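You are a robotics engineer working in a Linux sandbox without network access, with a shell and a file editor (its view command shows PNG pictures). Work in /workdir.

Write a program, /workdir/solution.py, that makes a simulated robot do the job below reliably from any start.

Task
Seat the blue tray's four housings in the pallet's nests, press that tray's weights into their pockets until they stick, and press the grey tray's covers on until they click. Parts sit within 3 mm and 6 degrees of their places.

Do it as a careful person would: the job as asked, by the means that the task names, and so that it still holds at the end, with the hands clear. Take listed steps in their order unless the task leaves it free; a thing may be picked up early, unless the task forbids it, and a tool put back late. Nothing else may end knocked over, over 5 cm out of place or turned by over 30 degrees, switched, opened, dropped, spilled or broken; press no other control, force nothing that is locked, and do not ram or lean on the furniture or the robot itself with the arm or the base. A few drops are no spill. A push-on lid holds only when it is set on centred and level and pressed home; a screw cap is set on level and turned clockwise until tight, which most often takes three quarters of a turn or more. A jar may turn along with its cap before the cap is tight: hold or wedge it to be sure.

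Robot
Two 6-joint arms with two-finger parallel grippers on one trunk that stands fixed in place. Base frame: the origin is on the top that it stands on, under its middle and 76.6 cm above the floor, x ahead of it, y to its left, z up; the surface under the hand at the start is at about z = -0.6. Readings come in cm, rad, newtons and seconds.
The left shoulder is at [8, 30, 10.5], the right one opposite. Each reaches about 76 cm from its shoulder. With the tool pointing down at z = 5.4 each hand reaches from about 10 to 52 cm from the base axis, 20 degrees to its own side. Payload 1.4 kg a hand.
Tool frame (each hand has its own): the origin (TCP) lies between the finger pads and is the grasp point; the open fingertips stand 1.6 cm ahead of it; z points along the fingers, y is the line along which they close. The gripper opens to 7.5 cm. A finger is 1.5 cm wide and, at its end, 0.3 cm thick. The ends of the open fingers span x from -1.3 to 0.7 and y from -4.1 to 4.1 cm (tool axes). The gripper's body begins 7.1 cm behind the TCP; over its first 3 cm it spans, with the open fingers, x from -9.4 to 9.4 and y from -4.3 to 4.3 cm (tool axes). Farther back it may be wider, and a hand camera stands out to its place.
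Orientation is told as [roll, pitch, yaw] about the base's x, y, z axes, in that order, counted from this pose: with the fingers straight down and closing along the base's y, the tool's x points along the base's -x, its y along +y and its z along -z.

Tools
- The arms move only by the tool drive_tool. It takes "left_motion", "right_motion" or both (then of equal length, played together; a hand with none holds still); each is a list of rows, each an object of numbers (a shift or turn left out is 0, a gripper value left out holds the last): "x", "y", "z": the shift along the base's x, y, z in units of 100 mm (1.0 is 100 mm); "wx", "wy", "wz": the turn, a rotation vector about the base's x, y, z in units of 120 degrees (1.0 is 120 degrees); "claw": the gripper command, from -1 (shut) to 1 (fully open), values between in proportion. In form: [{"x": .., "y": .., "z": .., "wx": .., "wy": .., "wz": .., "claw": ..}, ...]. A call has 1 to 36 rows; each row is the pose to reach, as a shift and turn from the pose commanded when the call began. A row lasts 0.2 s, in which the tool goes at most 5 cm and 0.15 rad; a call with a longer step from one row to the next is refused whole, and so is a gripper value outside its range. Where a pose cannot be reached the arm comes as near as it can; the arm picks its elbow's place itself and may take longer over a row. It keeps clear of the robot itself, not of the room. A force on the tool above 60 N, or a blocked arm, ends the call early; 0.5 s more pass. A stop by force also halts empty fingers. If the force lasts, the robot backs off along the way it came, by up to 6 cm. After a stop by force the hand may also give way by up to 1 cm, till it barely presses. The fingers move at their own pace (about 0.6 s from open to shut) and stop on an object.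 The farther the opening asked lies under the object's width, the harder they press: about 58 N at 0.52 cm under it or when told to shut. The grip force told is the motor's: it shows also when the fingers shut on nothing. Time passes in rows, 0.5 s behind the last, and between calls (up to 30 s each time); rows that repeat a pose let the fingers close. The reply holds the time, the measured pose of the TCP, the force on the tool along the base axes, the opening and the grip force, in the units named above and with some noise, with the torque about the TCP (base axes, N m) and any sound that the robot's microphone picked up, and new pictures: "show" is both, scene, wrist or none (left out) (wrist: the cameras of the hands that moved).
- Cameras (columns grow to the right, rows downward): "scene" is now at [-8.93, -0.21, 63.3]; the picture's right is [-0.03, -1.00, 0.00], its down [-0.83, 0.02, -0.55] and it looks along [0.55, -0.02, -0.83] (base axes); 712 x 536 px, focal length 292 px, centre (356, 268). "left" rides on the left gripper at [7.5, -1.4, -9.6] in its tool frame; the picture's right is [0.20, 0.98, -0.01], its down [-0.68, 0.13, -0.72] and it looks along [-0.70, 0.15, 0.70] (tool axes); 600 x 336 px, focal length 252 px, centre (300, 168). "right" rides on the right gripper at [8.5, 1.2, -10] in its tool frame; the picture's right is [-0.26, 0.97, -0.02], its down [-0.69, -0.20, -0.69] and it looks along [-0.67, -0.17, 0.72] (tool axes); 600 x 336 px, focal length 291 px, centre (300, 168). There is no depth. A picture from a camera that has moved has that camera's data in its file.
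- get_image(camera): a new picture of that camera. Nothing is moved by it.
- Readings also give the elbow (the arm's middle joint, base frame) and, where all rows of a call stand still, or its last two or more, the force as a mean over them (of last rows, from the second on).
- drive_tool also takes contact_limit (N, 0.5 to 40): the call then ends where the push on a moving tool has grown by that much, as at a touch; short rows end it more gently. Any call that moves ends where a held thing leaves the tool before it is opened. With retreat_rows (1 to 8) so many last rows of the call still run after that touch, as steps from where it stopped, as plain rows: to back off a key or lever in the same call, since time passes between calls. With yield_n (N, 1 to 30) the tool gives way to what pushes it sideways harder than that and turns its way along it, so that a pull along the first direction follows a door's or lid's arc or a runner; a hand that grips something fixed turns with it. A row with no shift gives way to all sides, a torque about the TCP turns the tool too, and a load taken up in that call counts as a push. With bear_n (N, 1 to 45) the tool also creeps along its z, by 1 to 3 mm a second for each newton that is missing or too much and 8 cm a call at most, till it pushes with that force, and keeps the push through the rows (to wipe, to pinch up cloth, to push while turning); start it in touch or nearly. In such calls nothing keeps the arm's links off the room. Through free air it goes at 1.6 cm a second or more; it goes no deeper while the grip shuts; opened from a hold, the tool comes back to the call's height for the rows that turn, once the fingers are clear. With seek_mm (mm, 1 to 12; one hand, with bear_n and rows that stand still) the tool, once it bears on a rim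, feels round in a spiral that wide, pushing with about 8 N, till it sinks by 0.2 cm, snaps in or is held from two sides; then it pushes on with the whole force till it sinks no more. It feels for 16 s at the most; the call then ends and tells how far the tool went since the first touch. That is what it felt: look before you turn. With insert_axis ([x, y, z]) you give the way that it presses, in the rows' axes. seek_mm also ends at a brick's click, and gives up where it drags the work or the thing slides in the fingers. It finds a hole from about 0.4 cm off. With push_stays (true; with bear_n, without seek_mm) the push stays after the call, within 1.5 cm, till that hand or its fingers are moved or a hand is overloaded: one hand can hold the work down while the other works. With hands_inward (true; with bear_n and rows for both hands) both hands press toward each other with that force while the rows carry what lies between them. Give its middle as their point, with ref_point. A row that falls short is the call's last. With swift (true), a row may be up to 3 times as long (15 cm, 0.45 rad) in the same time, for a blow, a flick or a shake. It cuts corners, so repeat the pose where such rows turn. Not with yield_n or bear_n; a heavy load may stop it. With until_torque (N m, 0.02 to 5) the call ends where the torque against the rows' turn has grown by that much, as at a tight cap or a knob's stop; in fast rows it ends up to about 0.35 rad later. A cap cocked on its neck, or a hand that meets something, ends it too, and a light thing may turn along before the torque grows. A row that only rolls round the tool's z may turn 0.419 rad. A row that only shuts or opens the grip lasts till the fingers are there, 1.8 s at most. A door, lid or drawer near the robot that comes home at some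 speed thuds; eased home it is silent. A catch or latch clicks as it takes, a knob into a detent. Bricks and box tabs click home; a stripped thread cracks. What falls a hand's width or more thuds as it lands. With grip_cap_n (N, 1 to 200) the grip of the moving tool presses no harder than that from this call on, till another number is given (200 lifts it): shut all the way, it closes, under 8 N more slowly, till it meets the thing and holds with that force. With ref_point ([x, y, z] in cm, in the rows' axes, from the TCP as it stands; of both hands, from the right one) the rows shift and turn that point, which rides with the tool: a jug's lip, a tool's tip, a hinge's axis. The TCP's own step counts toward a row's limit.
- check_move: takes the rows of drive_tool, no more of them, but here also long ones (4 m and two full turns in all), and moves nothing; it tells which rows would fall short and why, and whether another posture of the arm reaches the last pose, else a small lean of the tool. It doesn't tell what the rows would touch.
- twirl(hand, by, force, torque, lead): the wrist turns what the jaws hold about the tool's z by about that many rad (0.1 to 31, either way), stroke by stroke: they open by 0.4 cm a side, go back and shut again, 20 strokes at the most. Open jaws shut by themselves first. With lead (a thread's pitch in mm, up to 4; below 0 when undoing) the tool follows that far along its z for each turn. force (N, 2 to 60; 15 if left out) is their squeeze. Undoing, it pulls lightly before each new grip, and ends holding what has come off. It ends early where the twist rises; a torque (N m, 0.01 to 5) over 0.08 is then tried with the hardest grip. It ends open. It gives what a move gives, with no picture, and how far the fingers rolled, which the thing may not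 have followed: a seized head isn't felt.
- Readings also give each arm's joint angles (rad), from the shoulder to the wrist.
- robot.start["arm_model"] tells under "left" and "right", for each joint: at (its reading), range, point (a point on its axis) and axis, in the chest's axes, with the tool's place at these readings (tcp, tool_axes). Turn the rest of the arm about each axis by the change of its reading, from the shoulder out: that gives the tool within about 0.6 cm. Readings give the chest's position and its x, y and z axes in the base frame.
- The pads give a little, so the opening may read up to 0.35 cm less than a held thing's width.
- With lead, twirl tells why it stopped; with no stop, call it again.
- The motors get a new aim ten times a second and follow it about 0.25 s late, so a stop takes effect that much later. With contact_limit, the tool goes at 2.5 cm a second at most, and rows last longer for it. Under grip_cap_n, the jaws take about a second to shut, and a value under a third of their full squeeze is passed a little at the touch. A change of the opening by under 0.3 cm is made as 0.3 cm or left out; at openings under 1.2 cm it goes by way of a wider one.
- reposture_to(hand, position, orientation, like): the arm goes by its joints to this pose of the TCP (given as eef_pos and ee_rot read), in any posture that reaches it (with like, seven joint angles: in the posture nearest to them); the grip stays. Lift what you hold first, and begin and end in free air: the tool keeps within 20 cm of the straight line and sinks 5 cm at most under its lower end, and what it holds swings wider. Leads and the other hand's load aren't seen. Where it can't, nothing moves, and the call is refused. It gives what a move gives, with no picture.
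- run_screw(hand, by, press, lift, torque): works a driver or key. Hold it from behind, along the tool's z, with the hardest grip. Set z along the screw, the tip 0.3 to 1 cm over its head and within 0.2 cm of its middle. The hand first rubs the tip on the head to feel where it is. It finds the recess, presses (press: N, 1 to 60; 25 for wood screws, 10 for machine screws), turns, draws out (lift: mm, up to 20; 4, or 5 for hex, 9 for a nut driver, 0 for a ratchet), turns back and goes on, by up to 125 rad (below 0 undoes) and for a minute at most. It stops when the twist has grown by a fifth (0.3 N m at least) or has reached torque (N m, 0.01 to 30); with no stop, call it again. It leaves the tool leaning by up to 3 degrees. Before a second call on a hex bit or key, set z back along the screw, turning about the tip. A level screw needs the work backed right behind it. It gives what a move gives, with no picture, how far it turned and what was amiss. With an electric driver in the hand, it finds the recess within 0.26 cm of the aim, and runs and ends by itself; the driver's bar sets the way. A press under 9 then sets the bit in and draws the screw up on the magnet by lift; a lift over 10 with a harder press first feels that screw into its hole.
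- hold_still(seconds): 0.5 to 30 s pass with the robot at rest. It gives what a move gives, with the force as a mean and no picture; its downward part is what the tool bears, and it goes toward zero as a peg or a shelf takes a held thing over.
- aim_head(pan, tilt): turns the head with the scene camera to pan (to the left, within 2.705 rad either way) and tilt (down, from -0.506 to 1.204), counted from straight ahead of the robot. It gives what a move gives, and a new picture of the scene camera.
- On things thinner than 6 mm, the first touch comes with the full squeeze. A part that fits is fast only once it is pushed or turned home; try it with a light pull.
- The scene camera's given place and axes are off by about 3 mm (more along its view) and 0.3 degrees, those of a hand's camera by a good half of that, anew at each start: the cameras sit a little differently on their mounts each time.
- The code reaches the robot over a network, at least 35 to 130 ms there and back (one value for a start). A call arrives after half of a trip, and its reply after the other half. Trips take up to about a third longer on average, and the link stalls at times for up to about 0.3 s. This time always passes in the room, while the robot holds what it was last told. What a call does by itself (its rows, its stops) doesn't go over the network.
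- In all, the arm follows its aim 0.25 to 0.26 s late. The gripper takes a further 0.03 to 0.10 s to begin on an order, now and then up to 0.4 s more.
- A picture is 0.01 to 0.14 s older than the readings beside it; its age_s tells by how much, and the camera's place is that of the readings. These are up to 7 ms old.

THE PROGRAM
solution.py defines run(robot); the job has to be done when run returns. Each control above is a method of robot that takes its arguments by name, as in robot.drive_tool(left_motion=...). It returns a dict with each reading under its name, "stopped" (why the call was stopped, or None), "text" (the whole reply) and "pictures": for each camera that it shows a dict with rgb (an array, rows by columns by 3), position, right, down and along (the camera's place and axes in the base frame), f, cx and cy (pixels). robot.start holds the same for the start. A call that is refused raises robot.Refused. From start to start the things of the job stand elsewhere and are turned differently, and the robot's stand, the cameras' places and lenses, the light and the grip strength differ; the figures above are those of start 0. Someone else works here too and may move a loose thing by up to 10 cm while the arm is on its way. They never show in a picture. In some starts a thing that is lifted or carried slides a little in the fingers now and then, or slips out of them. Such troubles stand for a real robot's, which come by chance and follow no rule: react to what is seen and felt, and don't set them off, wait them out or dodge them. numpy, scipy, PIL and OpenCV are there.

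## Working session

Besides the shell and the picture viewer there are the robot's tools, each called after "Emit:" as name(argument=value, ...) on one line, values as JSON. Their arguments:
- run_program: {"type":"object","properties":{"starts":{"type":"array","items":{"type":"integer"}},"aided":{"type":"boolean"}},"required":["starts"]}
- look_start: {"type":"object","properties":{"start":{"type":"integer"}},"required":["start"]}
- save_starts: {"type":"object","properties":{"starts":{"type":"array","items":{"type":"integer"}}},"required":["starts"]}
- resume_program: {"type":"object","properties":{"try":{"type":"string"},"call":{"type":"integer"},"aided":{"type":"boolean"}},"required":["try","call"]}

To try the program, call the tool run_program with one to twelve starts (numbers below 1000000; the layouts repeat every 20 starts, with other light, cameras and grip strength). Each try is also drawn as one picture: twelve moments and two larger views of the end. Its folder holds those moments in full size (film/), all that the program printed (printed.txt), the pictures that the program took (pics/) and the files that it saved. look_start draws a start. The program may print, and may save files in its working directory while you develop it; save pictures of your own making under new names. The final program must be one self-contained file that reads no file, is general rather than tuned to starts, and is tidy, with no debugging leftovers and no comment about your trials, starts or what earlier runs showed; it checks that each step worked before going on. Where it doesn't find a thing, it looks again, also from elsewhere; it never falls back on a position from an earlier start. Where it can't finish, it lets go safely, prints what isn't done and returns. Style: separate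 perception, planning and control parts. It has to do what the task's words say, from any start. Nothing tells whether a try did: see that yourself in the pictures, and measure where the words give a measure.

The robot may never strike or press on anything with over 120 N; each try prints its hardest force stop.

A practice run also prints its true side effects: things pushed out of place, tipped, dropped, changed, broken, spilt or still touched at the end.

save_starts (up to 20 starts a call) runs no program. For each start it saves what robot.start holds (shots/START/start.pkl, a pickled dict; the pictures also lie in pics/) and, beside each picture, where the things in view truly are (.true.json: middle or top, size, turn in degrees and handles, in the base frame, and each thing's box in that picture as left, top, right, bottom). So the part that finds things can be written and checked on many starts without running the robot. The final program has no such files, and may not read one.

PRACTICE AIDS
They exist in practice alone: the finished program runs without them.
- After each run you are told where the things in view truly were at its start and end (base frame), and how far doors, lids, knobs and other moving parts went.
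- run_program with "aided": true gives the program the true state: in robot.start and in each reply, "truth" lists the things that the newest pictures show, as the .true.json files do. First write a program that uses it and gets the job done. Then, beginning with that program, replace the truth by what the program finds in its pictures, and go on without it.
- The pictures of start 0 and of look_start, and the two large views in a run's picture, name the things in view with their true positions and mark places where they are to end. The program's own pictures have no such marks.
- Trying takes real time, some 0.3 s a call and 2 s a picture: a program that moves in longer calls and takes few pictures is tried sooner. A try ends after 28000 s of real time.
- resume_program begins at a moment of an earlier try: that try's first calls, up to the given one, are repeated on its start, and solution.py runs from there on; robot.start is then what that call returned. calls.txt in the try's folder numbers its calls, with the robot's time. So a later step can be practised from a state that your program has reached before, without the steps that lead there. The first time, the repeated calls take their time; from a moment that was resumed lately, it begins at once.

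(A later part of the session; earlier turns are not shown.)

```bash
cd /workdir && cat src/f_control.py
```

```text
# =============================================================================
# Control: one arm
# =============================================================================

class Setback(Exception):
    """A step didn't work; the scene has to be looked at anew."""


# Where a hand waits: its bearing from the arm's base in degrees, its distance and its height.
NEAR_BERTH, FAR_BERTH = (60, 26, 13), (85, 37, 13)


class Arm:
    STIFFNESS = np.array([190.0, 190.0, 190.0, 20.0, 20.0, 20.0])      # N m per rad

    def __init__(self, robot, hand, world, planner):
        self.robot, self.hand, self.world, self.planner = robot, hand, world, planner
        self.tool, self.camera = world.tools[hand], world.cameras[hand]
        self.force, self.sounds, self.parked = np.zeros(3), [], None
        self.held_width = 0.0
        self.read(robot.start)
        self.camera.take(robot.start["pictures"][hand])
        self.aim = self.wanted = self.tool.reading
        self.lead = np.zeros(3)

    def read(self, reply):
        axes = Rotation.from_euler("xyz", reply[f"{self.hand}_ee_rot"]).as_matrix() @ FINGERS_DOWN
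        self.tool.read(frame(reply[f"{self.hand}_eef_pos"], axes), reply[f"{self.hand}_opening"])
        self.force = np.array(reply.get(f"{self.hand}_mean force", reply[f"{self.hand}_contact_force"]))
        self.sounds.append(str(reply.get("heard") or ""))

    def drive(self, aims, opening=None):
        """Plays poses as rows. Returns why that ended early, or None."""
        self.parked = None
        for first in range(0, len(aims), 36):
            chunk = np.array(aims[first:first + 36])
            moves = np.c_[(origin(chunk) - origin(self.aim)) / 10, rotvec(chunk @ inv(self.aim)) / (120 * DEG)]
            claw = {} if opening is None else {"claw": float(2 * opening / FULLY_OPEN - 1)}
            rows = [dict(zip(("x", "y", "z", "wx", "wy", "wz"), move.tolist()), **claw) for move in moves]
            came_from = self.tool.reading
            try:
                reply = self.robot.drive_tool(**{f"{self.hand}_motion": rows})
            except self.robot.Refused as refusal:
                raise Setback(f"a move was refused ({refusal})") from refusal
            self.read(reply)
            hitch = reply["stopped"] or "out of reach" in reply["text"] and "out of reach"
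            self.aim = self.tool.reading if hitch else chunk[-1]
            self.check_load(origin(came_from - self.tool.reading))
            if hitch:
                self.lead = np.zeros(3)
                return hitch
        return None

    def take(self, part, grasp, sigmas):
        """Notes that a part is held now, centred between the fingers."""
        tool = self.tool.pose
        off_centre = origin(inv(tool) @ part.pose @ grasp.pose @ frame(FINGERTIP))[1]
        part.put(self.tool, shifted(part.pose, -off_centre * tool[:3, 1]), sigmas)
        self.held_width = self.tool.opening

    def check_load(self, way_back):
        """A part that has left the fingers lies a little way back, as the arm takes a moment to stop."""
        for part in self.world.held_by(self.tool):
            if self.tool.opening < max(0.5 * self.held_width, self.held_width - 0.4):
                part.put(self.world.table, shifted(part.pose, way_back / max(1, norm(way_back) / 4.5)), NUDGED)
                self.world.lose(part)
                raise Setback(f"a {part.shape.name} slipped out of the fingers")

    def release(self):
        self.grip(max(self.tool.opening + 1.0, 2.2))

    def set_down(self, part):
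        """Lowers a held part by touch, wherever the hand is, and lets go."""
        free = max(self.force[2], 0)
        goal = self.tool.pose
        for _ in range(int((part.pose[2, 3] - part.shape.foot - self.world.table.pose[2, 3]) / 0.4) + 2):
            goal = shifted(goal, -0.4 * UP)
            self.steer(goal)
            if self.force[2] > free + 7:
                break
        part.put(self.world.table, level(origin(part.pose), yaw_of(part.pose)), NUDGED)
        self.release()
        self.rise(3)

    def grip(self, opening):
        self.drive([self.aim] * 3, opening)

    def travel(self, goal, opening=None, height=None):
        """Goes over everything to a true pose."""
        height = self.planner.safe_height(self.tool, goal) if height is None else height
        _, *arc, end = self.planner.route(self.tool, goal, height)
        if self.tool.chain.inverse(np.array([*arc[1:], end]))[1].min() < -0.1:
            raise Setback(f"the {self.hand} arm can't get there")
        self.wanted, self.lead = end, np.zeros(3)
        hitch = self.drive(in_steps([self.aim, arc[0]], 1.6) + in_steps(arc, 4.5) + in_steps([arc[-1], end], 1.6) + [end],
                           opening)
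        if hitch and norm(origin(end) - origin(self.tool.reading)) > 1:
            raise Setback(f"the {self.hand} arm didn't arrive ({hitch})")

    def steer(self, goal, opening=None, step=1.0):
        """A short straight move that also makes up for what the last one fell short by."""
        self.lead = np.clip(self.lead + 0.6 * (origin(self.wanted) - origin(self.tool.reading)), -0.45, 0.45)
        self.wanted = within_reach(self.tool.chain, self.tool.reading_for(goal)[None])[0]
        aim = self.tool.chain.swung(self.wanted, self.lead)
        self.drive(in_steps([self.aim, aim], step) + [aim], opening)

    def is_at(self, goal, across, up):
        error = origin(goal) - origin(self.tool.pose)
        return norm(error * FLAT) < across and abs(error[2]) < up

    def settle(self, goal, across, up=0.2):
        for _ in range(7):
            if self.is_at(goal, across, up) or self.force[2] > 14:
                return
            self.steer(goal)

    def rise(self, by, opening=None):
        self.wanted, self.lead = self.tool.reading, np.zeros(3)
        self.steer(shifted(self.tool.pose, by * UP), opening)

    def push(self, forces):
        """Bears on what the tool touches with one force per row, by aiming each soft joint past its place."""
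        chain = self.tool.chain
        joints = chain.inverse(self.wanted)[0]
        torques = np.array(forces) @ chain.forward(joints)[1][:, :3].T / 100
        aims = chain.forward(np.clip(joints + torques / self.STIFFNESS, chain.low + 0.02, chain.high - 0.02))[0]
        return self.drive(in_steps([self.aim, *aims], 1.0))

    def press_home(self, limit=46):
        """Presses straight down, harder and harder, till something snaps. Returns whether it did."""
        self.wanted, self.lead = self.tool.reading, np.zeros(3)
        asked = 0.0
        while not self.snapped() and self.force[2] < limit and asked < 90:
            more = np.clip(limit + 2 - self.force[2], 3, 20 if self.force[2] < 10 else 8)
            if self.push(np.outer(asked + more * np.array([0.5, 1, 1]), -UP)):
                break
            asked += more
        self.push(np.outer([asked / 2, 0], -UP))
        return self.snapped()

    def snapped(self):
        return any("snap" in sound or "click" in sound for sound in self.sounds)

    def look(self, slacks, at_fingers=False):
        """Takes a picture and learns from it. Returns the things seen and those missed."""
        self.camera.take(self.robot.get_image(camera=self.hand)["pictures"][self.hand])
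        if at_fingers:
            self.world.measure_fingers(self.camera)
        return self.world.observe(self.camera, slacks)

    def face(self, place, distance, turn):
        goal = self.planner.viewpoint(self.camera, place, distance, turn)
        self.travel(goal, FULLY_OPEN, max(goal[2, 3], self.planner.safe_height(self.tool, goal)))

    def park(self, berth):
        if self.parked is not berth:
            bearing, distance, height = berth
            bearing *= 1 if self.hand == "left" else -1
            tip = self.tool.chain.points[0] * FLAT + rot(bearing * DEG * UP) @ [distance, 0, height]
            self.travel(tool_pose(tip, bearing), height=height)
            self.parked = berth


# =============================================================================
# Control: the job
# =============================================================================

# How far a part may shift and turn as the fingers close on it, as it is let go, and once it is home.
IN_GRIP = {HOUSING: spread(0.4, 0.5, 6, 5), WEIGHT: spread(0.12, 0.1, 2.5, 2), COVER: spread(0.15, 0.12, 3, 4)}
LET_GO = {HOUSING: spread(0.3, 0.3, 4, 4), WEIGHT: spread(0.1, 0.15, 3, 2), COVER: spread(0.15, 0.15, 2, 2)}
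HOME = {HOUSING: spread(0.04, 0.02, 0.3, 1.3), WEIGHT: spread(0.1, 0.02, 0.3, 2), COVER: spread(0.05, 0.02, 0.3, 0.7)}
# How far work on them may shift the things underneath.
JOLT = {PALLET: spread(0.03, 0, 0, 0.15), HOUSING: spread(0.015, 0, 0, 0.5)}
# How far a part may seem to lie off its seat (see Seat.offset): as it is let go, and after it has snapped in.
SEATED = {HOUSING: (0.25, 0.25, 4.0, 4.5), WEIGHT: (0.22, 0.35, 5.0, 5.0)}
SNAPPED = (0.4, 0.45, 8.0, 8.0)
# How far over its seat a part is lined up, and how far beside its seat's middle a cover is tried (tool axes).
LINE_UP = {HOUSING: 1.2, WEIGHT: 0.65, COVER: 0.95}
COVER_TRIES = ((0, 0), (0, 0), (-0.16, 0), (0.16, 0), (0, 0.14), (0, -0.14))
MOST_MOVES = 45


class Transfer:
    """One arm taking one part to a seat and making it fast there."""

    def __init__(self, arm, part, seat):
        self.arm, self.part, self.seat, self.shape = arm, part, seat, part.shape
        self.world, self.planner = arm.world, arm.planner

    def look(self, slack=NUDGED):
        return self.arm.look({self.part: slack})

    def expect_part(self, where):
        """Looks for the part. A weight gone astray may show from few sides only, so the fingers have to tell."""
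        seen, _ = self.look()
        if self.part not in seen and not (self.part.astray and self.shape is WEIGHT):
            self.world.lose(self.part)
            raise Setback(f"a {self.shape.name} isn't {where}")

    def pick(self):
        arm, part = self.arm, self.part
        _, grasp, self.seat = self.planner.best_grasp(arm.tool, part, self.seat)
        clear = self.shape.top - origin(grasp.pose @ frame(FINGERTIP))[2]
        approach = frame((clear + 0.7) * UP) @ grasp.pose
        arm.travel(shifted(part.pose @ approach, 2.8 * UP), grasp.opening)
        self.expect_part("where it was seen")
        arm.settle(part.pose @ approach, 0.25)
        self.expect_part("where it was seen")
        arm.settle(part.pose @ approach, 0.3, 0.3)
        if not self.close_on(grasp):
            self.planner.failed[part].append(part.pose @ grasp.pose)
            arm.rise(clear + 1)
            self.world.lose(part)
            raise Setback(f"the fingers missed a {self.shape.name}")
        self.planner.note_taking(part)
        arm.take(part, grasp, IN_GRIP[self.shape])
        arm.rise(1.5)
        self.look()

    def close_on(self, grasp):
        """Grips the part; goes higher where the fingers catch what lies beside it, and deeper where they miss it."""
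        arm = self.arm
        in_pocket = self.shape is WEIGHT and any(apart(self.part.pose, each.pose) < 1.5 for each in self.world.all(HOUSING))
        lift = 0.14 if in_pocket else 0.0
        for _ in range(3):
            arm.settle(shifted(self.part.pose @ grasp.pose, lift * UP), 0.2, 0.15 if self.shape is HOUSING else 0.06)
            arm.grip(0)
            excess = arm.tool.opening - grasp.width
            if abs(excess) < 0.22:
                return True
            arm.grip(grasp.opening)
            lift += 0.13 * np.sign(excess)
        return False

    def place(self):
        self.bring()
        self.arm.sounds.clear()
        if self.shape is COVER and self.seat.final:
            self.click_on()
            return
        self.lower()
        self.let_go()
        if self.seat.final and (self.seat.offset(self.part) < SEATED[self.shape]).all():
            if self.shape is HOUSING:
                self.part.fast = True
            else:
                self.press_in()

    def over(self, gap, aside=(0, 0)):
        """The tool pose that holds the part that far over its seat."""
        tool = self.arm.tool.pose
        return shifted(self.seat.pose, gap * UP + tool[:3, :2] @ aside * FLAT) @ inv(self.part.pose) @ tool

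    def look_at_seat(self):
        seen, missed = self.look()
        if self.part in missed and self.shape is not WEIGHT:
            raise Setback(f"a {self.shape.name} has shifted in the fingers")
        votes = [thing in seen for thing in seen | missed if thing.rides_on(self.world.pallet)]
        if self.seat.final and self.seat.parent not in seen and 2 * sum(votes) < len(votes):
            raise Setback(f"the seat for a {self.shape.name} isn't where it was")

    def bring(self):
        self.arm.travel(self.over(4.0))
        self.part.loosen(IN_GRIP[self.shape] / 3)
        self.look_at_seat()

    def lower(self, aside=(0, 0)):
        """Lines the part up just over its seat, and lowers it till it touches."""
        arm, start = self.arm, LINE_UP[self.shape]
        tolerance, step = (0.2, 0.4) if self.shape is HOUSING or not self.seat.final else (0.07, 0.17)
        for _ in range(4):
            arm.settle(self.over(start, aside), tolerance)
            self.look_at_seat()
            if arm.is_at(self.over(start, aside), 1.5 * tolerance, 0.3):
                break
        free = max(arm.force[2], 0)
        for gap in np.arange(start - step, -0.1, -step):
            arm.steer(self.over(gap, aside))
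            if arm.force[2] > free + 6:
                break

    def let_go(self, home=False):
        arm, part, seat = self.arm, self.part, self.seat
        if home or self.shape is HOUSING and seat.final:
            part.put(seat.parent, seat.pose, HOME[self.shape])
        else:
            aside = (origin(part.pose) - origin(seat.pose)) * FLAT
            part.put(seat.parent, shifted(seat.pose, aside), LET_GO[self.shape])
        arm.release()
        arm.rise(3.0 if self.shape is HOUSING else 1.5)
        for thing in self.world.things:
            if thing is not part and part.rides_on(thing):
                thing.loosen(JOLT[thing.shape])
        if home:
            self.look()
        else:
            self.expect_part("where it was let go")

    def confirm_snap(self):
        if self.arm.snapped() and (self.seat.offset(self.part) < SNAPPED).all():
            self.part.put(self.seat.parent, self.seat.pose, HOME[self.shape], fast=True)

    def click_on(self):
        for aside in COVER_TRIES:
            self.lower(aside)
            if self.arm.press_home():
                break
            if aside is not COVER_TRIES[-1]:
                self.arm.rise(2.5)
                self.part.loosen(IN_GRIP[COVER] / 2)
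                self.look_at_seat()
        self.let_go(home=self.arm.snapped())
        self.confirm_snap()

    def press_in(self):
        """Presses on a part that lies in its seat with the shut fingers."""
        arm = self.arm
        goal = self.seat.pose @ self.planner.best_press(arm.tool, self.seat.pose, self.part)
        arm.steer(shifted(goal, 1.0 * UP), 0)
        arm.settle(shifted(goal, 0.5 * UP), 0.15)
        arm.steer(goal)
        arm.press_home()
        arm.rise(3)
        self.part.loosen(LET_GO[self.shape])
        self.look()
        self.confirm_snap()


class Job:
    def __init__(self, robot):
        self.robot = robot
        self.world = World(robot.start)
        self.planner = Planner(self.world)
        self.arms = {hand: Arm(robot, hand, self.world, self.planner) for hand in self.world.tools}

    def run(self):
        try:
            self.take_stock()
            self.world.measure_leaflet(self.world.cameras["scene"])
            self.planner.leaflet = self.world.leaflet.pose
            for hand in ("right", "left"):
                self.calibrate(hand)
            self.assemble()
        except Setback as trouble:
            print(f"Giving up: {trouble}.")
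        for arm in self.arms.values():
            self.stand_down(arm)
        self.report()

    def use(self, hand):
        """Gets the other arm out of a hand's way."""
        for arm in self.arms.values():
            if arm.hand != hand and not arm.parked:
                arm.park(NEAR_BERTH)
        return self.arms[hand]

    def take_stock(self):
        """Checks everything from above, and searches for what is missing from more and more sides."""
        world, scene = self.world, self.world.cameras["scene"]
        closed = [cover.parent for cover in world.all(COVER)]
        doubted = {thing for thing in world.things if not isinstance(thing.parent, Tool)
                   and (not thing.fast or thing.shape is HOUSING and thing not in closed)}
        for berth in (NEAR_BERTH, FAR_BERTH):
            for arm in self.arms.values():
                arm.park(berth)
            scene.take(self.robot.get_image(camera="scene")["pictures"]["scene"])
            doubted &= world.observe(scene, {})[1]
            for thing in doubted:
                if berth is FAR_BERTH and thing.parent not in doubted:
                    world.lose(thing)
            world.search(scene)
            for thing, last in list(world.missing.items()):
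                if thing.shape in PARTS and last is not None:
                    self.track_down(thing, world.ground(last))
            if not world.missing and not doubted:
                return
        for place in self.planner.places_to_search():
            if world.missing:
                for camera in self.views_of(place, (0,)):
                    world.search(camera)
        if world.pallet in world.missing:
            raise Setback("the pallet is nowhere to be seen")

    def views_of(self, place, turns):
        """Yields the nearer hand's camera each time that it has looked at a place from another side."""
        arm = self.use("left" if place[1] > 0 else "right")
        for turn in turns:
            try:
                arm.face(place, 26, turn)
            except Setback as trouble:
                print(f"Setback: {trouble}.")
            arm.look({})
            yield arm.camera

    def track_down(self, part, last):
        """Looks for a part round its last place, then wherever something most like it shows, then farther out."""
        world, scene = self.world, self.world.cameras["scene"]
        searched = []
        places = [last] + [last + rot(bearing * DEG * UP) @ (-8, 0, 0) for bearing in (0, 110, -110)]
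        while places and len(searched) < 6:
            place = places.pop(0)
            if all(norm(place - other) > 3 for other in searched):
                searched.append(place)
                cameras = itertools.chain(self.views_of(place, (0, 65, -65)), [scene])
                places.insert(0, world.track(part, [(each, each.picture, each.pose) for each in cameras], place))
                if part not in world.missing:
                    return
        world.missing[part] = None

    def calibrate(self, hand):
        """Looks at the pallet from a few sides, to learn where an arm's tool and camera truly are."""
        for distance, turn in ((24, 0), (21, 45), (21, -45)):
            arm = self.use(hand)
            arm.face(origin(self.world.pallet.pose), distance, turn)
            seen, _ = arm.look({}, at_fingers=True)
            if self.world.pallet not in seen:
                self.take_stock()

    def assemble(self):
        in_doubt = False
        for _ in range(MOST_MOVES):
            try:
                if in_doubt:
                    self.take_stock()
                    for arm in self.arms.values():
                        self.put_down(arm)
                move = self.planner.next_move()
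                if move:
                    hand, part, seat = move
                    transfer = Transfer(self.use(hand), part, seat)
                    transfer.pick()
                    transfer.place()
                elif in_doubt:
                    return
                in_doubt = not move
            except Setback as trouble:
                print(f"Setback: {trouble}.")
                in_doubt = True

    def put_down(self, arm):
        """Frees a hand that still holds a part."""
        for part in self.world.held_by(arm.tool):
            spot = self.planner.best_spot(arm.tool, part)
            if spot:
                self.use(arm.hand).travel(Transfer(arm, part, spot).over(3.0))
            arm.set_down(part)

    def stand_down(self, arm):
        try:
            self.put_down(arm)
            if not arm.parked:
                arm.park(NEAR_BERTH)
        except Setback as trouble:
            print(f"Setback: {trouble}.")

    def report(self):
        undone = {shape: len(NESTS) - sum(part.fast for part in self.world.all(shape)) for shape in PARTS}
        if any(undone.values()):
            print("Not done:", ", ".join(f"{count} {shape.name}(s)" for shape, count in undone.items() if count))
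        else:
            print("All housings are seated, with their weights stuck and their covers clicked on.")


def run(robot):
    Job(robot).run()
```

```bash
cd /workdir && sed -n 205,275p runs/019_start16/out.txt | cut -c1-260
```

```text
       W6 err [ 0.26  0.39 -0.28] yaw 0.3 tilt 0.2/0 W8 err [ 0.17  0.43 -0.26] yaw 0.7 tilt 0.2/0
  #122 t202 settle.steer.slippery l4 [48.01 23.77  3.63] e [-0.15  0.06  0.27] F [ 0 -1  0] o 3.11
  #123 t203 settle.steer.slippery l2 [48.2  23.66  3.44] e [-0.02 -0.    0.07] F [-5  0  0] o 3.11
  #124 LOOK W6:60/1.00/0 W8:56/1.00/0 W9:60/0.95/0
       W6 err [ 0.26  0.38 -0.28] yaw 0.3 tilt 0.2/0 W8 err [ 0.17  0.44 -0.27] yaw 0.8 tilt 0.2/0
  #125 t205 settle.steer.slippery l3 [48.28 23.64  2.4 ] e [ 0.08 -0.08  0.12] F [0 0 1] o 3.11
  #126 t206 settle.steer.slippery l2 [48.26 23.73  2.32] e [0.05 0.02 0.03] F [ 3 -1  6] o 3.11
  #127 t207 close_on.grip.slippery l3 [48.28 23.6   2.3 ] e [ 0.07 -0.11  0.01] F [-3  0  3] o 2.1
  #128 t208 rise.steer.slippery l3 [48.5  23.58  3.65] e [ 0.22 -0.02 -0.15] F [-4  0 -1] o 2.1
  #129 LOOK W6:28/0.93/0 W8:60/0.98/12 W9:60/1.00/2
       W6 err [ 0.2   0.07 -0.21] yaw 0.0 tilt 1.1/0 inhand [-0.02 -0.02  0.   -0.11  1.16  0.15] W8 err [ 0.27  0.15 -0.27] yaw -0.2 tilt 0.2/0
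> place left W6 [26.45 -0.7   2.22]
  #130 t210 place.bring.travel l7 [35.89 18.08  7.17] e [ 9.64 18.93 -0.58] F [ 2 -1  0] o 3.61
INJECTED W6
PRINT Setback: a weight slipped out of the fingers.
> take_stock
  #131 t214 park.travel.slippery l18 [19.2  52.7  15.27] e [-0.03  0.32  0.2 ] F [0 1 0] o 3.61
  #132 LOOK P0:192/0.91/1 C10:128/0.95/0 C11:128/0.98/0 C12:128/0.95/0 C13:128/0.94/0 H2:74/0.96/4 H5:73/0.86/1 H3:77/0.96/1 H4:77/0.81/0 W8:60/0.52/1 W9:60/0.67/1 W7:60/0.97/2
> track_down [40.01 20.17 -1.07]
  #133 t218 face.travel.slippery l15 [35.88 20.92 12.64] e [-0.3   0.02  0.28] F [-4  1 -1] o 7.5
  #134 LOOK H4:75/0.55/8 P0:74/1.00/1 H3:78/1.00/1 W9:60/0.97/3 W7:60/1.00/1
  #135 t222 face.travel.slippery l13 [37.48 17.05 12.37] e [ 0.07  0.13 -0.06] F [ 4 -1  1] o 7.5
  #136 LOOK H4:48/1.00/0 W8:60/1.00/3 W9:60/1.00/2 W7:60/0.98/1
  #137 t227 face.travel.slippery l22 [38.99 23.74 12.35] e [-0.09  0.08 -0.05] F [ 4 -1  1] o 7.5
  #138 LOOK P0:108/0.93/1 H4:79/0.92/3 H2:76/1.00/1 W8:60/1.00/7 H3:85/0.95/0 C12:72/0.87/5
PRINT Setback hunt [42.22 22.24  0.24] 0.2703774875690263 2.4889498597166213 0.10479273919820097
PRINT Setback foreign? 0.7187627487085753 0.10993224982404856
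  #139 t239 park.travel.slippery l27 [ 9.65 66.71 15.45] e [ 0.15 -0.16 -0.03] F [ 0 -1 -1] o 7.5
  #140 t241 park.travel.slippery r9 [  8.08 -69.26  15.47] e [-0.23  0.18  0.12] F [ 0  4 -2] o 7.5
  #141 LOOK P0:200/0.88/1 C10:128/0.95/0 C11:128/0.98/0 C12:128/0.95/0 C13:128/0.93/0 H2:74/0.99/1 H5:73/0.92/1 H3:77/0.97/0 H4:77/0.92/0 W6:64/1.00/0 W8:60/0.85/2 W9:60/0.95/2 W7:60/0.98/3
< take_stock missing
> transfer left W6 [26.53 -0.74  2.25]
  #142 t247 pick.travel.slippery l21 [41.76 21.91  5.59] e [-0.27 -0.05  0.13] F [-1  0  1] o 3.08
  #143 LOOK W6:64/1.00/0 H4:40/0.93/1 W9:60/0.88/0 W7:60/1.00/0
       W6 err [ 0.18  0.27 -0.15] yaw 0.2 tilt 0.4/0
  #144 t249 settle.steer.slippery l4 [42.21 21.83  2.92] e [ 0.18 -0.05  0.23] F [0 0 1] o 3.08
  #145 t250 settle.steer.slippery l2 [42.11 21.78  2.75] e [ 0.05 -0.09  0.04] F [-2  0  2] o 3.08
  #146 LOOK W6:64/0.97/2 W9:60/0.85/1 W7:60/0.75/0
       W6 err [ 0.2   0.27 -0.2 ] yaw -0.0 tilt 0.4/0
  #147 t251 settle.steer.slippery l3 [42.05 21.89  1.54] e [ 0.07  0.03 -0.05] F [0 0 2] o 3.08
  #148 t257 close_on.grip.slippery l3 [42.02 21.92  1.5 ] e [ 0.04  0.06 -0.09] F [ 0 -1  3] o 2.44
  #149 t259 close_on.grip.slippery l3 [42.03 21.9   1.51] e [ 0.05  0.04 -0.08] F [-4  0  0] o 3.14
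  #150 t260 settle.steer.slippery l2 [42.11 21.83  1.56] e [ 0.1  -0.03 -0.15] F [-4  2  0] o 3.14
  #151 t260 settle.steer.slippery l2 [42.13 21.89  1.57] e [ 0.12  0.03 -0.14] F [ 1 -1  1] o 3.14
  #152 t262 settle.steer.slippery l2 [42.09 21.86  1.58] e [ 0.08  0.   -0.13] F [ 4 -1  0] o 3.14
  #153 t262 settle.steer.slippery l2 [41.85 21.9   1.67] e [-0.16  0.04 -0.04] F [ 3 -1 -1] o 3.14
  #154 t268 close_on.grip.slippery l3 [41.85 21.92  1.69] e [-0.16  0.06 -0.02] F [ 5 -1 -1] o 2.41
  #155 t270 rise.steer.slippery l3 [42.09 21.9   2.81] e [ 0.24 -0.02 -0.38] F [ 0  1 -5] o 2.44
  #156 LOOK W6:31/1.00/2 W9:60/0.55/7 W7:60/0.63/11
       W6 err [ 0.07  0.08 -0.26] yaw -0.1 tilt 0.4/0 inhand [ 0.02  0.15  0.04  0.4   0.27 -0.85]
> place left W6 [26.53 -0.74  2.24]
  #157 t273 bring.travel.slippery l14 [27.91 -0.55  7.94] e [ 1.62  0.62 -0.05] F [ 2  4 -2] o 2.63
  #158 LOOK W6:46/0.35/1 C12:128/0.97/1 H2:70/0.00/0 H5:54/0.51/5 H4:69/0.13/1 C10:53/0.94/2 P0:42/0.12/0 C13:48/1.00/0 W6:46/0.35/1 C12:128/0.97/0 H2:69/0.00/1 H5:54/0.52/0 H4:69/0.10/0 C10:53/0.94/0 P0:42/0.12/0 C13:48/1.00/0 W6~:46/1.00/1
       H5 err [ 0.23  0.06 -0.16] yaw -1.3 tilt 0.3/0 W6 err [ 0.1   0.15 -0.06] yaw 0.4 tilt 5.4/6 inhand [-0.07  0.14  0.08  0.32  0.05 -7.79]
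PRINT Setback: the seat for a weight isn't where it was.
> take_stock
  #159 t279 park.travel.slippery l23 [25.97 56.2  15.93] e [7.   3.93 0.83] F [17  5 13] o 2.83
  #160 t281 park.travel.slippery r9 [ 18.81 -54.43  15.27] e [-0.23  0.16  0.19] F [ 2 -2  1] o 7.5 heard: thud
  #161 LOOK P0:205/0.89/1 C10:128/0.95/0 C11:128/0.98/0 C12:128/0.95/0 C13:128/0.92/0 H2:74/0.96/1 H5:73/0.92/1 H3:77/0.97/0 H4:77/0.87/0 W6:60/0.28/1 W8:60/0.00/0 W9:60/0.00/0 W7:60/0.28/0
  #162 t285 park.travel.slippery l15 [ 9.77 67.24 15.77] e [0.18 0.38 0.23] F [-1 -4 -2] o 0.0
PRINT Setback: a weight slipped out of the fingers.
> take_stock
  #163 t287 park.travel.slippery l9 [19.21 52.39 15.06] e [ 0.09 -0.09  0.02] F [2 2 1] o 0.0
  #164 LOOK P0:208/0.90/1 C10:128/0.94/0 C11:128/0.98/0 C12:128/0.94/0 C13:128/0.93/0 H2:74/0.99/0 H5:73/0.92/1 H3:77/0.97/0 H4:77/0.86/0 W8:60/0.00/0 W9:60/0.00/0 W7:60/0.25/0
> track_down [13.13 64.76 -1.07]
  #165 t290 face.travel.slippery l7 [12.59 60.85 13.29] e [-0.04 -0.08  0.31] F [-1 -3 -1] o 7.5
  #166 LOOK
  #167 t293 face.travel.slippery l13 [16.51 62.45 13.02] e [ 0.05 -0.11  0.02] F [0 4 1] o 7.5
  #168 LOOK
  #169 t298 face.travel.slippery l22 [ 9.82 63.64 13.05] e [ 0.16 -0.19 -0.02] F [1 4 1] o 7.5
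  #170 LOOK
```

View /workdir/runs/019_start16/film.png

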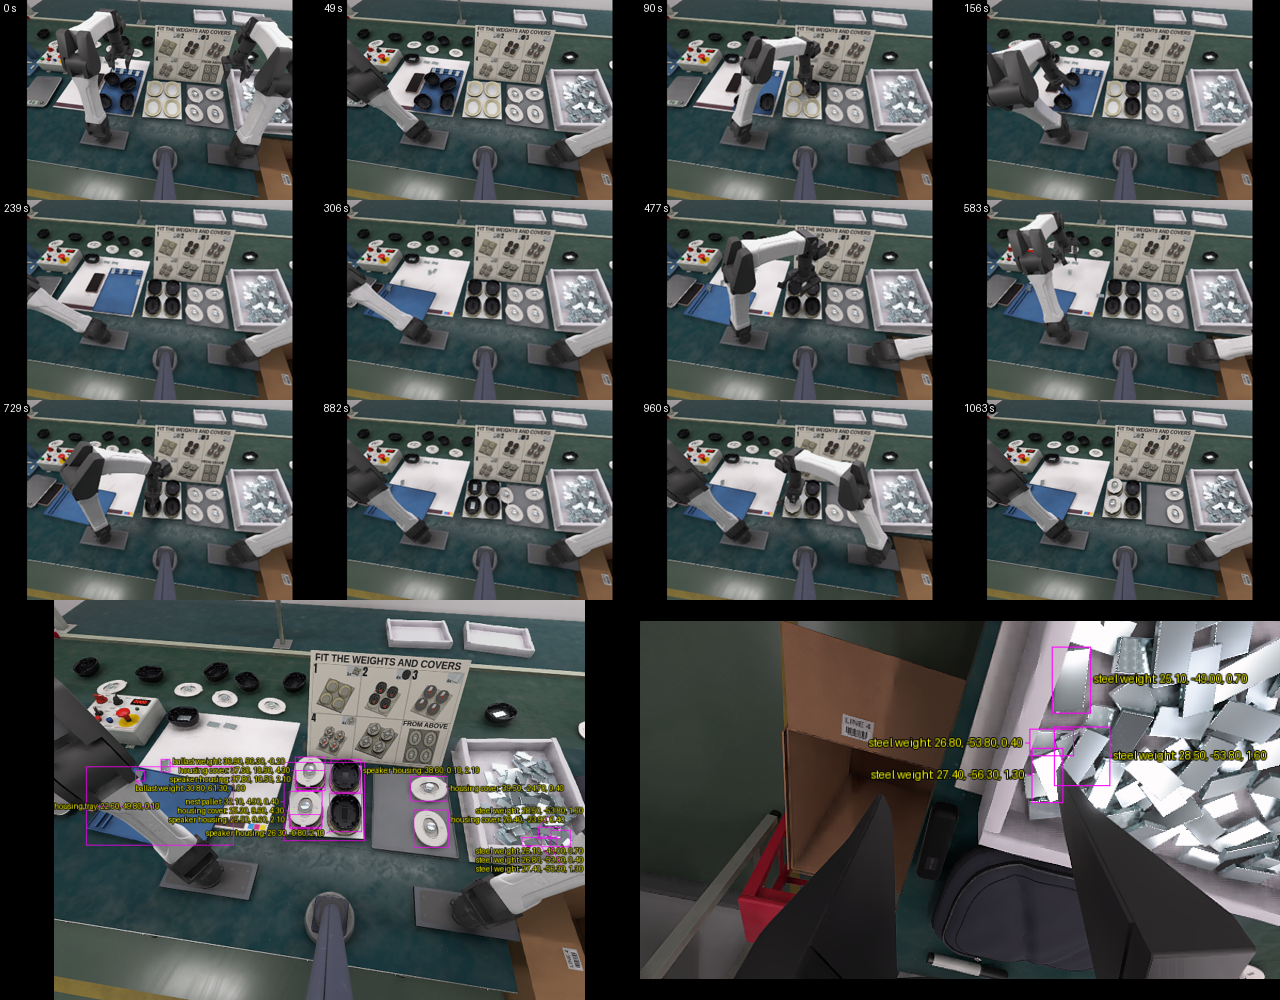

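```bash
cd /workdir && cat src/e_planning.py; cat dev/harness.py dev/inject.py
```

```text
# =============================================================================
# Planning: grasps, pairings and routes
# =============================================================================

FINGERS_DOWN = np.diag([-1.0, 1.0, -1.0])
HALF_TURNS = level((0, 0, 0), np.array([0, np.pi]))
NO_WAY = 1000.0
LEANS = (0, 6, -6, 12, -12, 18, -18, 24, -24)
# How far the gripper's body and its camera (points in the tool frame) have to stay from a shoulder.
SHOULDER_CLEARANCES = (((0, 0, -8), 13.0), ((8.5, 0, -10), 11.0))


def tool_pose(tip, yaw, lean=0):
    """The tool with its fingertips at a point, turned about the vertical and leaning about its closing line."""
    return frame(tip, rot(UP * yaw * DEG) @ rot([0, -lean * DEG, 0]) @ FINGERS_DOWN) @ frame(-FINGERTIP)


@dataclass
class Grasp:
    pose: np.ndarray            # of the tool, in the part's frame
    width: float
    opening: float              # on the way in and out
    cost: float


def grasps_from(options):
    return [Grasp(tool_pose(tip, yaw, lean), width, opening, cost + 0.3 * (lean / 10) ** 2)
            for tip, yaw, width, opening, cost in options for lean in LEANS]


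GRASPS = {
    HOUSING: grasps_from([((0, y, -1.5), yaw, 0.35, 2.2, 0) for y in (-4.1, 4.1) for yaw in (0, 180)]),
    WEIGHT: grasps_from([((x, 0, -0.38), yaw, 2.2, 3.1, 2.5 * abs(x)) for x in (0, -1.1, 1.1) for yaw in (0, 180)]
                        + [((0, 0, -0.38), yaw, 4.4, 5.3, 2) for yaw in (90, -90)]),
    COVER: grasps_from([((0, 0, 0.25), yaw, 2.25, 3.2, 0) for yaw in range(0, 360, 15)]),
}
PRESSES = grasps_from([((0, 0, 0), yaw, 0, 0, 0) for yaw in range(0, 360, 15)])


@dataclass
class Seat:
    """A place for a part: its final one in the pallet or a housing, or a spot to put it down on the way."""
    parent: Located
    anchor: np.ndarray

    @property
    def final(self):
        return isinstance(self.parent, Thing)

    @property
    def pose(self):
        return self.parent.pose @ self.anchor

    def offset(self, part):
        """How a part lies against this seat: sideways and upward in cm, tilt and turn in degrees."""
        local = inv(self.pose) @ part.pose
        turn = (yaw_of(local) / DEG + 90) % 180 - 90
        return np.array([norm(origin(local) * FLAT), local[2, 3], tilt_of(local) / DEG, abs(turn)])


def in_the_way(thing, shape, pose):
    """Whether, seen from above, a thing overlaps a part of that shape at that pose."""
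    a, b, _ = shape.slices[0]
    footprint = np.concatenate([oval(k * a, k * b, 0, count=24).points for k in (0.2, 0.5, 0.75, 1)])
    return thing.shape.contains(apply(inv(thing.pose) @ pose, footprint) * FLAT - 5 * UP, 0.3).any()


def in_steps(poses, step):
    """The way through the poses, without the first, in steps that one row can make."""
    way = []
    for a, b in zip(poses, poses[1:]):
        shift, turn = origin(b) - origin(a), rotvec(b @ inv(a))
        count = int(max(norm(shift) / step, norm(turn) / 0.14)) + 1
        shares = np.arange(1, count + 1)[:, None] / count
        way.extend(frame(origin(a) + shares * shift, rot(shares * turn) @ a[:3, :3]))
    return way


def within_reach(chain, poses):
    """The poses, each leaning outward as far as the wrist's range asks for."""
    for _ in range(12):
        joints, margin = chain.inverse(poses)
        excess = np.where(margin > -1, np.clip(joints[:, 3] - chain.high[3] + 0.035, 0, 0.2), 0.2)
        if excess.max() < 0.01:
            break
        axes = unit(np.cross(origin(poses) - chain.points[0], UP))
        poses = frame(origin(poses), rot(axes * 0.55 * excess[:, None]) @ poses[:, :3, :3])
    return poses


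class Planner:
    RELAY_COST, FAR_HAND_COST, FAILED_HAND_COST = 4.0, 1.0, 2.0
    TRIES = 7                   # for one part

    def __init__(self, world):
        self.world = world
        self.leaflet = None
        self.cleared = []       # spots on the trays from which a part has gone
        self.tried = defaultdict(list)      # the hands that have gone for each part
        self.failed = defaultdict(list)     # the tool poses at which the fingers have missed it

    def fouls(self, poses, margin=1.5):
        """For each tool pose, by how much the hand would come too near a shoulder or the leaflet."""
        excess = np.zeros(len(poses))
        for tool in self.world.tools.values():
            shoulders = tool.chain.shoulder_toward(origin(poses))
            for point, clearance in SHOULDER_CLEARANCES:
                excess += np.maximum(clearance - norm(origin(poses @ frame(point)) - shoulders), 0)
        if self.leaflet is None:
            return excess
        points = apply(inv(self.leaflet) @ poses, hand_hull())
        before = points @ unit(np.cross(LEAFLET_RISE, (0, 1, 0)))
        beside = abs(points[..., 1] + LEAFLET_WIDTH / 2) - LEAFLET_WIDTH / 2
        return excess + np.maximum(margin - np.maximum(before, beside).min(-1), 0)

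    def crowding(self, poses, openings, ignored):
        """For each tool pose, how much of the gripper would lie in or close to other things (0 to 1)."""
        points = np.array([[(x, side * (opening / 2 + out), z) for side in (-1, 1)
                            for z, far, out in ((1.55, -0.45, 0.26), (0.2, -1.6, 0.5), (-1.2, -2.9, 0.75), (-3, -4, 1.5))
                            for x in (far, 0.7)] + UNDERSIDE for opening in openings])
        points = apply(poses, points)
        hits = np.zeros(len(poses))
        for thing in self.world.things:
            if thing not in ignored:
                local = apply(inv(thing.pose), points)
                hits += np.mean([thing.shape.contains(local, gap).any(-1) for gap in (-0.5, -0.2, 0, 0.2)], axis=0)
        return hits

    def costs(self, tool, place, grasps, ignored):
        """How awkward each grasp is on a part at that place."""
        poses = place @ np.array([grasp.pose for grasp in grasps])
        joints, margin = tool.joints_for(shifted(poses, UP))
        cost = (np.maximum(0.2 - margin, 0) * 10) ** 2 + 0.2 * joints[:, 5] ** 2
        cost += (np.maximum(1.15 - joints[:, 2], 0) / 0.3) ** 2 + 0.35 * (tilt_of(poses) / (10 * DEG)) ** 2
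        cost += 8 * self.crowding(poses, [grasp.opening for grasp in grasps], ignored) + 3 * self.fouls(poses) ** 2
        return np.where(margin > 0.03, cost, NO_WAY)

    def taking_costs(self, tool, shape, pose, part):
        grasps = GRASPS[shape]
        cost = self.costs(tool, pose, grasps, [part]) + [grasp.cost for grasp in grasps]
        for failed in self.failed[part]:
            change = untwist(inv(failed) @ pose @ np.array([grasp.pose for grasp in grasps]))
            cost += 4 * np.exp(-norm(change / np.repeat([1.0, 0.7], 3)) ** 2)
        return cost

    def putting_costs(self, tool, shape, seat, parts):
        return np.array([self.costs(tool, seat.pose @ turn, GRASPS[shape], parts) for turn in HALF_TURNS])

    def best_grasp(self, tool, part, seat):
        """The cost of the best way for a tool to bring a part to a seat, its grasp, and the seat turned to suit."""
        cost = self.taking_costs(tool, part.shape, part.pose, part) + self.putting_costs(tool, part.shape, seat, [part])
        turn, best = np.unravel_index(cost.argmin(), cost.shape)
        return cost.min(), GRASPS[part.shape][best], Seat(seat.parent, seat.anchor @ HALF_TURNS[turn])

    def best_press(self, tool, place, part):
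        """The tool pose, against a part, with which it is best pressed on at that place."""
        poses = np.array([press.pose for press in PRESSES])
        cost = self.costs(tool, place, PRESSES, [part]) + [press.cost for press in PRESSES]
        cost += 3 * norm(rotvec(inv(tool.pose) @ place @ poses))
        return poses[cost.argmin()]

    def free_spots(self, shape):
        spots = [Seat(self.world.table, level(place + shape.foot * UP, yaw * DEG))
                 for place in self.cleared for yaw in (-45, 0, 45, 90)]
        lying = [thing for thing in self.world.things if not isinstance(thing.parent, Tool)]
        return [spot for spot in spots if not any(in_the_way(thing, shape, spot.pose) for thing in lying)]

    def best_spot(self, tool, part):
        """Where a tool can best put down the part that it holds; None if nowhere."""
        grasp = [Grasp(inv(part.pose) @ tool.pose, tool.opening, tool.opening + 1, 0)]
        spots = [Seat(spot.parent, spot.anchor @ turn) for spot in self.free_spots(part.shape) for turn in HALF_TURNS]
        cost = [self.costs(tool, spot.pose, grasp, [part])[0] + apart(spot.pose, part.pose) / 20 for spot in spots]
        return spots[np.argmin(cost)] if spots and min(cost) < NO_WAY else None

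    def note_taking(self, part):
        if part.parent is self.world.table and part.shape is not WEIGHT and not part.strayed:
            self.cleared.append(origin(inv(self.world.table.pose) @ part.pose) - part.shape.foot * UP)

    def loose_parts(self):
        return [thing for thing in self.world.things if thing.shape in PARTS and not thing.fast]

    def open_seats(self, shape):
        """The seats that are ready for a part of that shape."""
        def has(seat, kind):
            return any(part.fast and apart(part.pose, seat.pose) < 3 for part in self.world.all(kind))

        height = SEAT_HEIGHT[shape] * UP
        if shape is HOUSING:
            seats = [Seat(self.world.pallet, frame(nest + height)) for nest in NESTS]
        else:
            seats = [Seat(housing, frame(height)) for housing in self.world.all(HOUSING) if housing.fast]
        given_up = [part for part in self.loose_parts() if len(self.tried[part]) >= self.TRIES]
        return [seat for seat in seats if not has(seat, shape) and (shape is not COVER or has(seat, WEIGHT))
                and not any(in_the_way(part, HOUSING, seat.pose) for part in given_up)]

    def next_move(self):
        """The hand, part and seat of the move to make now, or None. Housings go before weights before covers."""
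        for shape in PARTS:
            parts = [part for part in self.loose_parts() if part.shape is shape and len(self.tried[part]) < self.TRIES]
            seats = self.open_seats(shape)
            move = parts and seats and self.first_move(shape, parts, seats)
            if move:
                hand, part, _ = move
                self.tried[part].append(hand)
                return move
        return None

    def first_move(self, shape, parts, seats):
        """Pairs parts with seats, directly or by way of a spot where they change hands, and picks a pair."""
        hands, tools = zip(*self.world.tools.items())
        spots = self.free_spots(shape)
        sources = [(part.pose, part) for part in parts] + [(spot.pose, None) for spot in spots]
        taking = np.array([[self.taking_costs(tool, shape, *source) for source in sources] for tool in tools])
        putting = np.array([[self.putting_costs(tool, shape, seat, parts).min(0) for seat in seats + spots]
                            for tool in tools])
        by_hand = (taking[:, :, None] + putting[:, None]).min(-1)
        by_hand[hands.index("left" if shape is COVER else "right")] += self.FAR_HAND_COST
        for i, part in enumerate(parts):
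            for hand in self.tried[part][1:]:
                by_hand[hands.index(hand), i] += self.FAILED_HAND_COST
        single, p, s = by_hand.min(0), len(parts), len(seats)
        relayed = single[:p, s:, None] + single[None, p:, :s] + self.RELAY_COST
        ways = np.concatenate([single[:p, None, :s], relayed], 1)
        lengths = np.array([[apart(part.pose, seat.pose) for seat in seats] for part in parts])
        urgency = [[50 + 10 * part.pose[2, 3] if self.tried[part] or part.strayed else 0] for part in parts]
        cost = ways.min(1) - 100 * (lengths < 5) - urgency
        pairs = [pair for pair in zip(*linear_sum_assignment(cost + (lengths / 50) ** 2)) if cost[pair] < NO_WAY / 2]
        if not pairs:
            return None
        stock = frame(np.mean([origin(part.pose) for part in parts], axis=0))
        i, j = min(pairs, key=lambda pair: cost[pair] - 0.3 * apart(stock, seats[pair[1]].pose))
        way = ways[i, :, j].argmin()
        goal = s + way - 1 if way else j
        return hands[by_hand[:, i, goal].argmin()], parts[i], (seats + spots)[goal]

    def places_to_search(self):
        """Where a hand's camera should look for what the overview doesn't show: all along the work area."""
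        world = self.world
        middle = origin(world.pallet.pose) if world.pallet in world.things else WORK_AREA
        return [world.ground(middle + (x, y, 0)) for x, y in ((0, 0), (0, -26), (0, 26), (14, 26))]

    def viewpoint(self, camera, place, distance, turn):
        """A tool pose, turned by so many degrees from the arm, at which its camera has a place in clear view."""
        tool = camera.parent
        x, y, _ = place - tool.chain.points[0]
        in_view = origin(inv(tool.pose) @ camera.pose @ frame(distance * unit(np.array([0, -0.25, 1]))))
        pose = tool_pose(place, np.arctan2(y, x) / DEG + turn)
        for _ in range(3):
            pose = within_reach(tool.chain, (frame(place, pose[:3, :3]) @ frame(-in_view))[None])[0]
        shifts = np.array([(x, 0, 0.3 * abs(x)) for x in range(-12, 13)])
        poses = shifted(pose, shifts)
        cost = 10 * self.fouls(poses) + norm(shifts) + NO_WAY * (tool.joints_for(poses)[1] < -0.1)
        return poses[cost.argmin()]

    def safe_height(self, tool, goal):
        """How high the tool has to go between here and the goal to pass over everything with its load."""
        load = self.world.held_by(tool)
        hanging = max([FINGERTIP[2]] + [tool.pose[2, 3] - thing.pose[2, 3] + thing.shape.foot + thing.slant
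                                        for thing in load])
        width = max([2.0] + [apart(tool.pose, thing.pose) + thing.shape.slices[0][0] for thing in load])
        way = frame(np.linspace(origin(tool.pose), origin(goal), 20))
        tops = [thing.pose[2, 3] + thing.shape.top + thing.slant for thing in self.world.things
                if thing not in load and apart(way, thing.pose).min() < width + 10]
        return max(tops + [self.world.table.pose[2, 3] + PALLET.foot]) + hanging + 1.3

    def route(self, tool, goal, height):
        """The tool's readings on a way up to a height, round the arm's base and down to the goal."""
        chain, ends = tool.chain, np.array([tool.pose, goal])
        lifts = np.maximum(height - ends[:, 2, 3], 0)[:, None] * UP
        ends = within_reach(chain, np.array([tool.reading, tool.reading_for(goal)]))
        tops = within_reach(chain, shifted(ends, lifts))
        joints = chain.inverse(tops)[0]
        count = int(max(apart(*tops) / 3.2, norm(rotvec(inv(tops[0]) @ tops[1])) / 0.125,
                        abs(joints[1] - joints[0]).max() / 0.18)) + 2
        shares = np.linspace(0, 1, count)[:, None]
        axes = chain.forward(joints[0] + shares * (joints[1] - joints[0]))[0][:, :3, :3]
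        x, y, z = (origin(tops) - chain.points[0]).T
        polar = np.c_[np.hypot(x, y), np.arctan2(y, x), z]
        radius, angle, z = (polar[0] + shares * (polar[1] - polar[0])).T
        arcs = []
        for inward in np.linspace(0, min(9, 0.35 * apart(*tops)), 4):
            nearer = radius - inward * np.minimum(1, 1.5 * np.sin(np.pi * shares[:, 0]))
            arcs.append(frame(np.c_[nearer * np.cos(angle), nearer * np.sin(angle), z] + chain.points[0], axes))
        arc = min(arcs, key=lambda poses: norm(self.fouls(poses @ inv(tool.reading) @ tool.pose, margin=6)))
        return [ends[0], *within_reach(chain, arc), ends[1]]



# ---- development harness (not part of the final program)
import sys as _sys, pickle as _pk, os as _os, time as _time, traceback as _tb
np.set_printoptions(precision=2,suppress=True,linewidth=220)
_NM={'pallet':'nest pallet','housing':'speaker housing','weight':'ballast weight','cover':'housing cover'}
_CEN={'pallet':[0,0,-1.275],'housing':[0,0,-1.8],'weight':[0,0,-.25],'cover':[0,0,.05]}
class _S: f=None; log=[]; truth=None; fits=[]; job=None; n=0; save=True
def _w(*a): print(*a,file=_S.f)
def _nm(t): return f'{t.shape.name[0].upper()}{(t.slot[0]-91)//6}' if getattr(t,'shape',0) else 'leaf' if hasattr(t,'shape') else 'fing'
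def note(kind,t,n,sup,surp,ch,slack): _S.fits.append(f"{_nm(t)}{'~' if slack else ''}:{n}/{sup:.2f}/{surp:.0f}")
def _true(t):
    T=[x for x in _S.truth or [] if x['name']==_NM[t.shape.name]]
    if not T: return None
    c=apply(t.pose,[_CEN[t.shape.name]])[0]; x=min(T,key=lambda x:norm(x['centre']-c)); tc=np.array(x['centre'])
    if t.shape is COVER: tc=tc-.25*np.array([np.cos(x['yaw']*DEG),np.sin(x['yaw']*DEG),0])
    return tc,c,x
class _Robot:
    def __init__(s,r): s._r=r; s.start=r.start; s.Refused=r.Refused; _S.log.append(('start',{},dict(r.start)))
    def __getattr__(s,name):
        def call(**kw):
            try: r=getattr(s._r,name)(**kw)
            except s.Refused as e: _w('REFUSED',name,e); _S.log.append((name,kw,str(e))); raise
            _S.log.append((name,kw,dict(r))); _S.n+=1
            if r.get('truth'): _S.truth=r['truth']
            if name=='drive_tool':
                h='left' if 'left_motion' in kw else 'right'; st=[f.name for f in _tb.extract_stack()[-5:-2]]
                x=[l for l in r['text'].split('\n') if not l.startswith(('left_','right_','chest','head','stops so','time','left joints allow','right joints allow'))]
                w=_S.job.arms[h].wanted
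                _w(f"  #{_S.n} t{r['time']:.0f} {'.'.join(st)} {h[0]}{len(kw[h+'_motion'])}",np.array(r[h+'_eef_pos']),'e',r[h+'_eef_pos']-origin(w),'F',np.round(r.get(h+'_mean force',r[h+'_contact_force'])).astype(int),'o',r[h+'_opening'],*x)
            return r
        return call
def _overlay(W,cam,seen,tag):
    im=(255*(np.clip(cam.picture.rgb,0,255)/255)**.7).astype(np.uint8); k=2; im=cv2.resize(im,None,fx=k,fy=k,interpolation=cv2.INTER_CUBIC)
    for t in W.things:
        o=W.visible_outline(cam,t)
        if o:
            for u in cam.picture.pixels(apply(inv(cam.pose)@t.pose,o.points[::1 if cam.parent else 2])): cv2.circle(im,tuple(np.round((u+.5)*k-.5).astype(int).tolist()),1,(0,255,0) if t in seen else (255,0,0),-1)
    cv2.putText(im,tag,(6,30),0,1,(255,255,0),2); _os.makedirs('ov',exist_ok=True); cv2.imwrite(f'ov/{_S.n:04d}.jpg',im[...,::-1],[1,88])
def _install():
    ob=World.observe
    def observe(W,cam,*a,**k):
        if _S.fits: _w('   earlier fits',*_S.fits)
        _S.fits=[]; r=ob(W,cam,*a,**k); _w(f'  #{_S.n} LOOK',*_S.fits); _S.fits=[]
        if cam.parent:
            near=sorted([t for t in W.things if apart(t.pose,cam.parent.pose)<6 and t.shape is not PALLET],key=lambda t:t.slot[0]); o=[]
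            for t in near:
                x=_true(t)
                if x: o+=[_nm(t),'err',x[1]-x[0],f"yaw {(yaw_of(t.pose)/DEG-x[2]['yaw']+90)%180-90:.1f} tilt {tilt_of(t.pose)/DEG:.1f}/{x[2]['tilt']}"]
                if t.parent is cam.parent: u=_S.job.world.belief.mean[t.slot]; o+=['inhand',np.r_[u[:3],u[3:]/DEG]]
            if o: _w('      ',*o)
        _overlay(W,cam,r[0],str(_S.n)); return r
    World.observe=observe
    def wrap(f,name):
        def g(self,*a,**k):
            T=isinstance(self,Transfer)
            _w('>','transfer' if name=='pick' else name,*([self.arm.hand,_nm(self.part),origin(self.seat.pose)] if T else []),*[x for x in a if isinstance(x,(str,tuple,np.ndarray))]); r=f(self,*a,**k)
            if T and name!='pick': _w('<','transfer' if name=='place' else name,'offset',self.seat.offset(self.part),origin(self.part.pose)-origin(self.seat.pose))
            if name=='take_stock': _w('<',name,*_S.fits,'missing',*map(_nm,self.world.missing)); _S.fits=[]
            return r
        return g
    for C,names in((Job,'take_stock track_down calibrate stand_down'),(Transfer,'pick place lower let_go confirm_snap')):
        for name in names.split(): setattr(C,name,wrap(getattr(C,name),name))
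def run(robot):
    _S.f=open('out.txt','w',buffering=1); _install(); t0=_time.time(); c0=_time.process_time(); pr=print
    def both(*a,**k):
        if 'file' in k or not str(a[0]).startswith('Setback'): pr(*a,**k)
        if 'file' not in k: _w('PRINT',*a)
    globals()['print']=both
    try:
        _S.job=Job(_Robot(robot)); _S.job.run()
    except BaseException: _w(_tb.format_exc()); raise
    finally:
        print('real',round(_time.time()-t0),'cpu',round(_time.process_time()-c0))
        if _S.save: _pk.dump(_S.log,open('log.pkl','wb'))

# ---- lets parts go on purpose during some carries
def _inject():
    drive=Arm.drive; st=dict(rng=None,done=set())
    def slippery(arm,aims,opening=None):
        held=arm.world.held_by(arm.tool)
        if held and any(f.name=='bring' for f in _tb.extract_stack()) and held[0] not in st['done']:
            st['rng']=rng=st['rng'] or np.random.default_rng(int(abs(origin(arm.world.pallet.pose)[0])*1000)); st['done'].add(held[0])
            if rng.random()<DROP[held[0].shape.name]:
                k=int(rng.uniform(.2,.85)*len(aims)); aims=(list(aims)+[aims[-1]]*2)[:k+2]; came=arm.tool.reading
                moves=np.c_[(origin(np.array(aims))-origin(arm.aim))/10,rotvec(np.array(aims)@inv(arm.aim))/(120*DEG)]
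                rows=[dict(zip(("x","y","z","wx","wy","wz"),m.tolist()),claw=-1. if i<k else float((arm.tool.opening+1.5)/3.75-1)) for i,m in enumerate(moves)]
                arm.read(arm.robot.drive_tool(**{arm.hand+'_motion':rows})); arm.aim=aims[-1]; arm.parked=None; _w('INJECTED',_nm(held[0]))
                arm.held_width=20; arm.check_load(origin(came-arm.tool.reading))
        return drive(arm,aims,opening)
    Arm.drive=slippery
_inject(); MOST_MOVES=70
```

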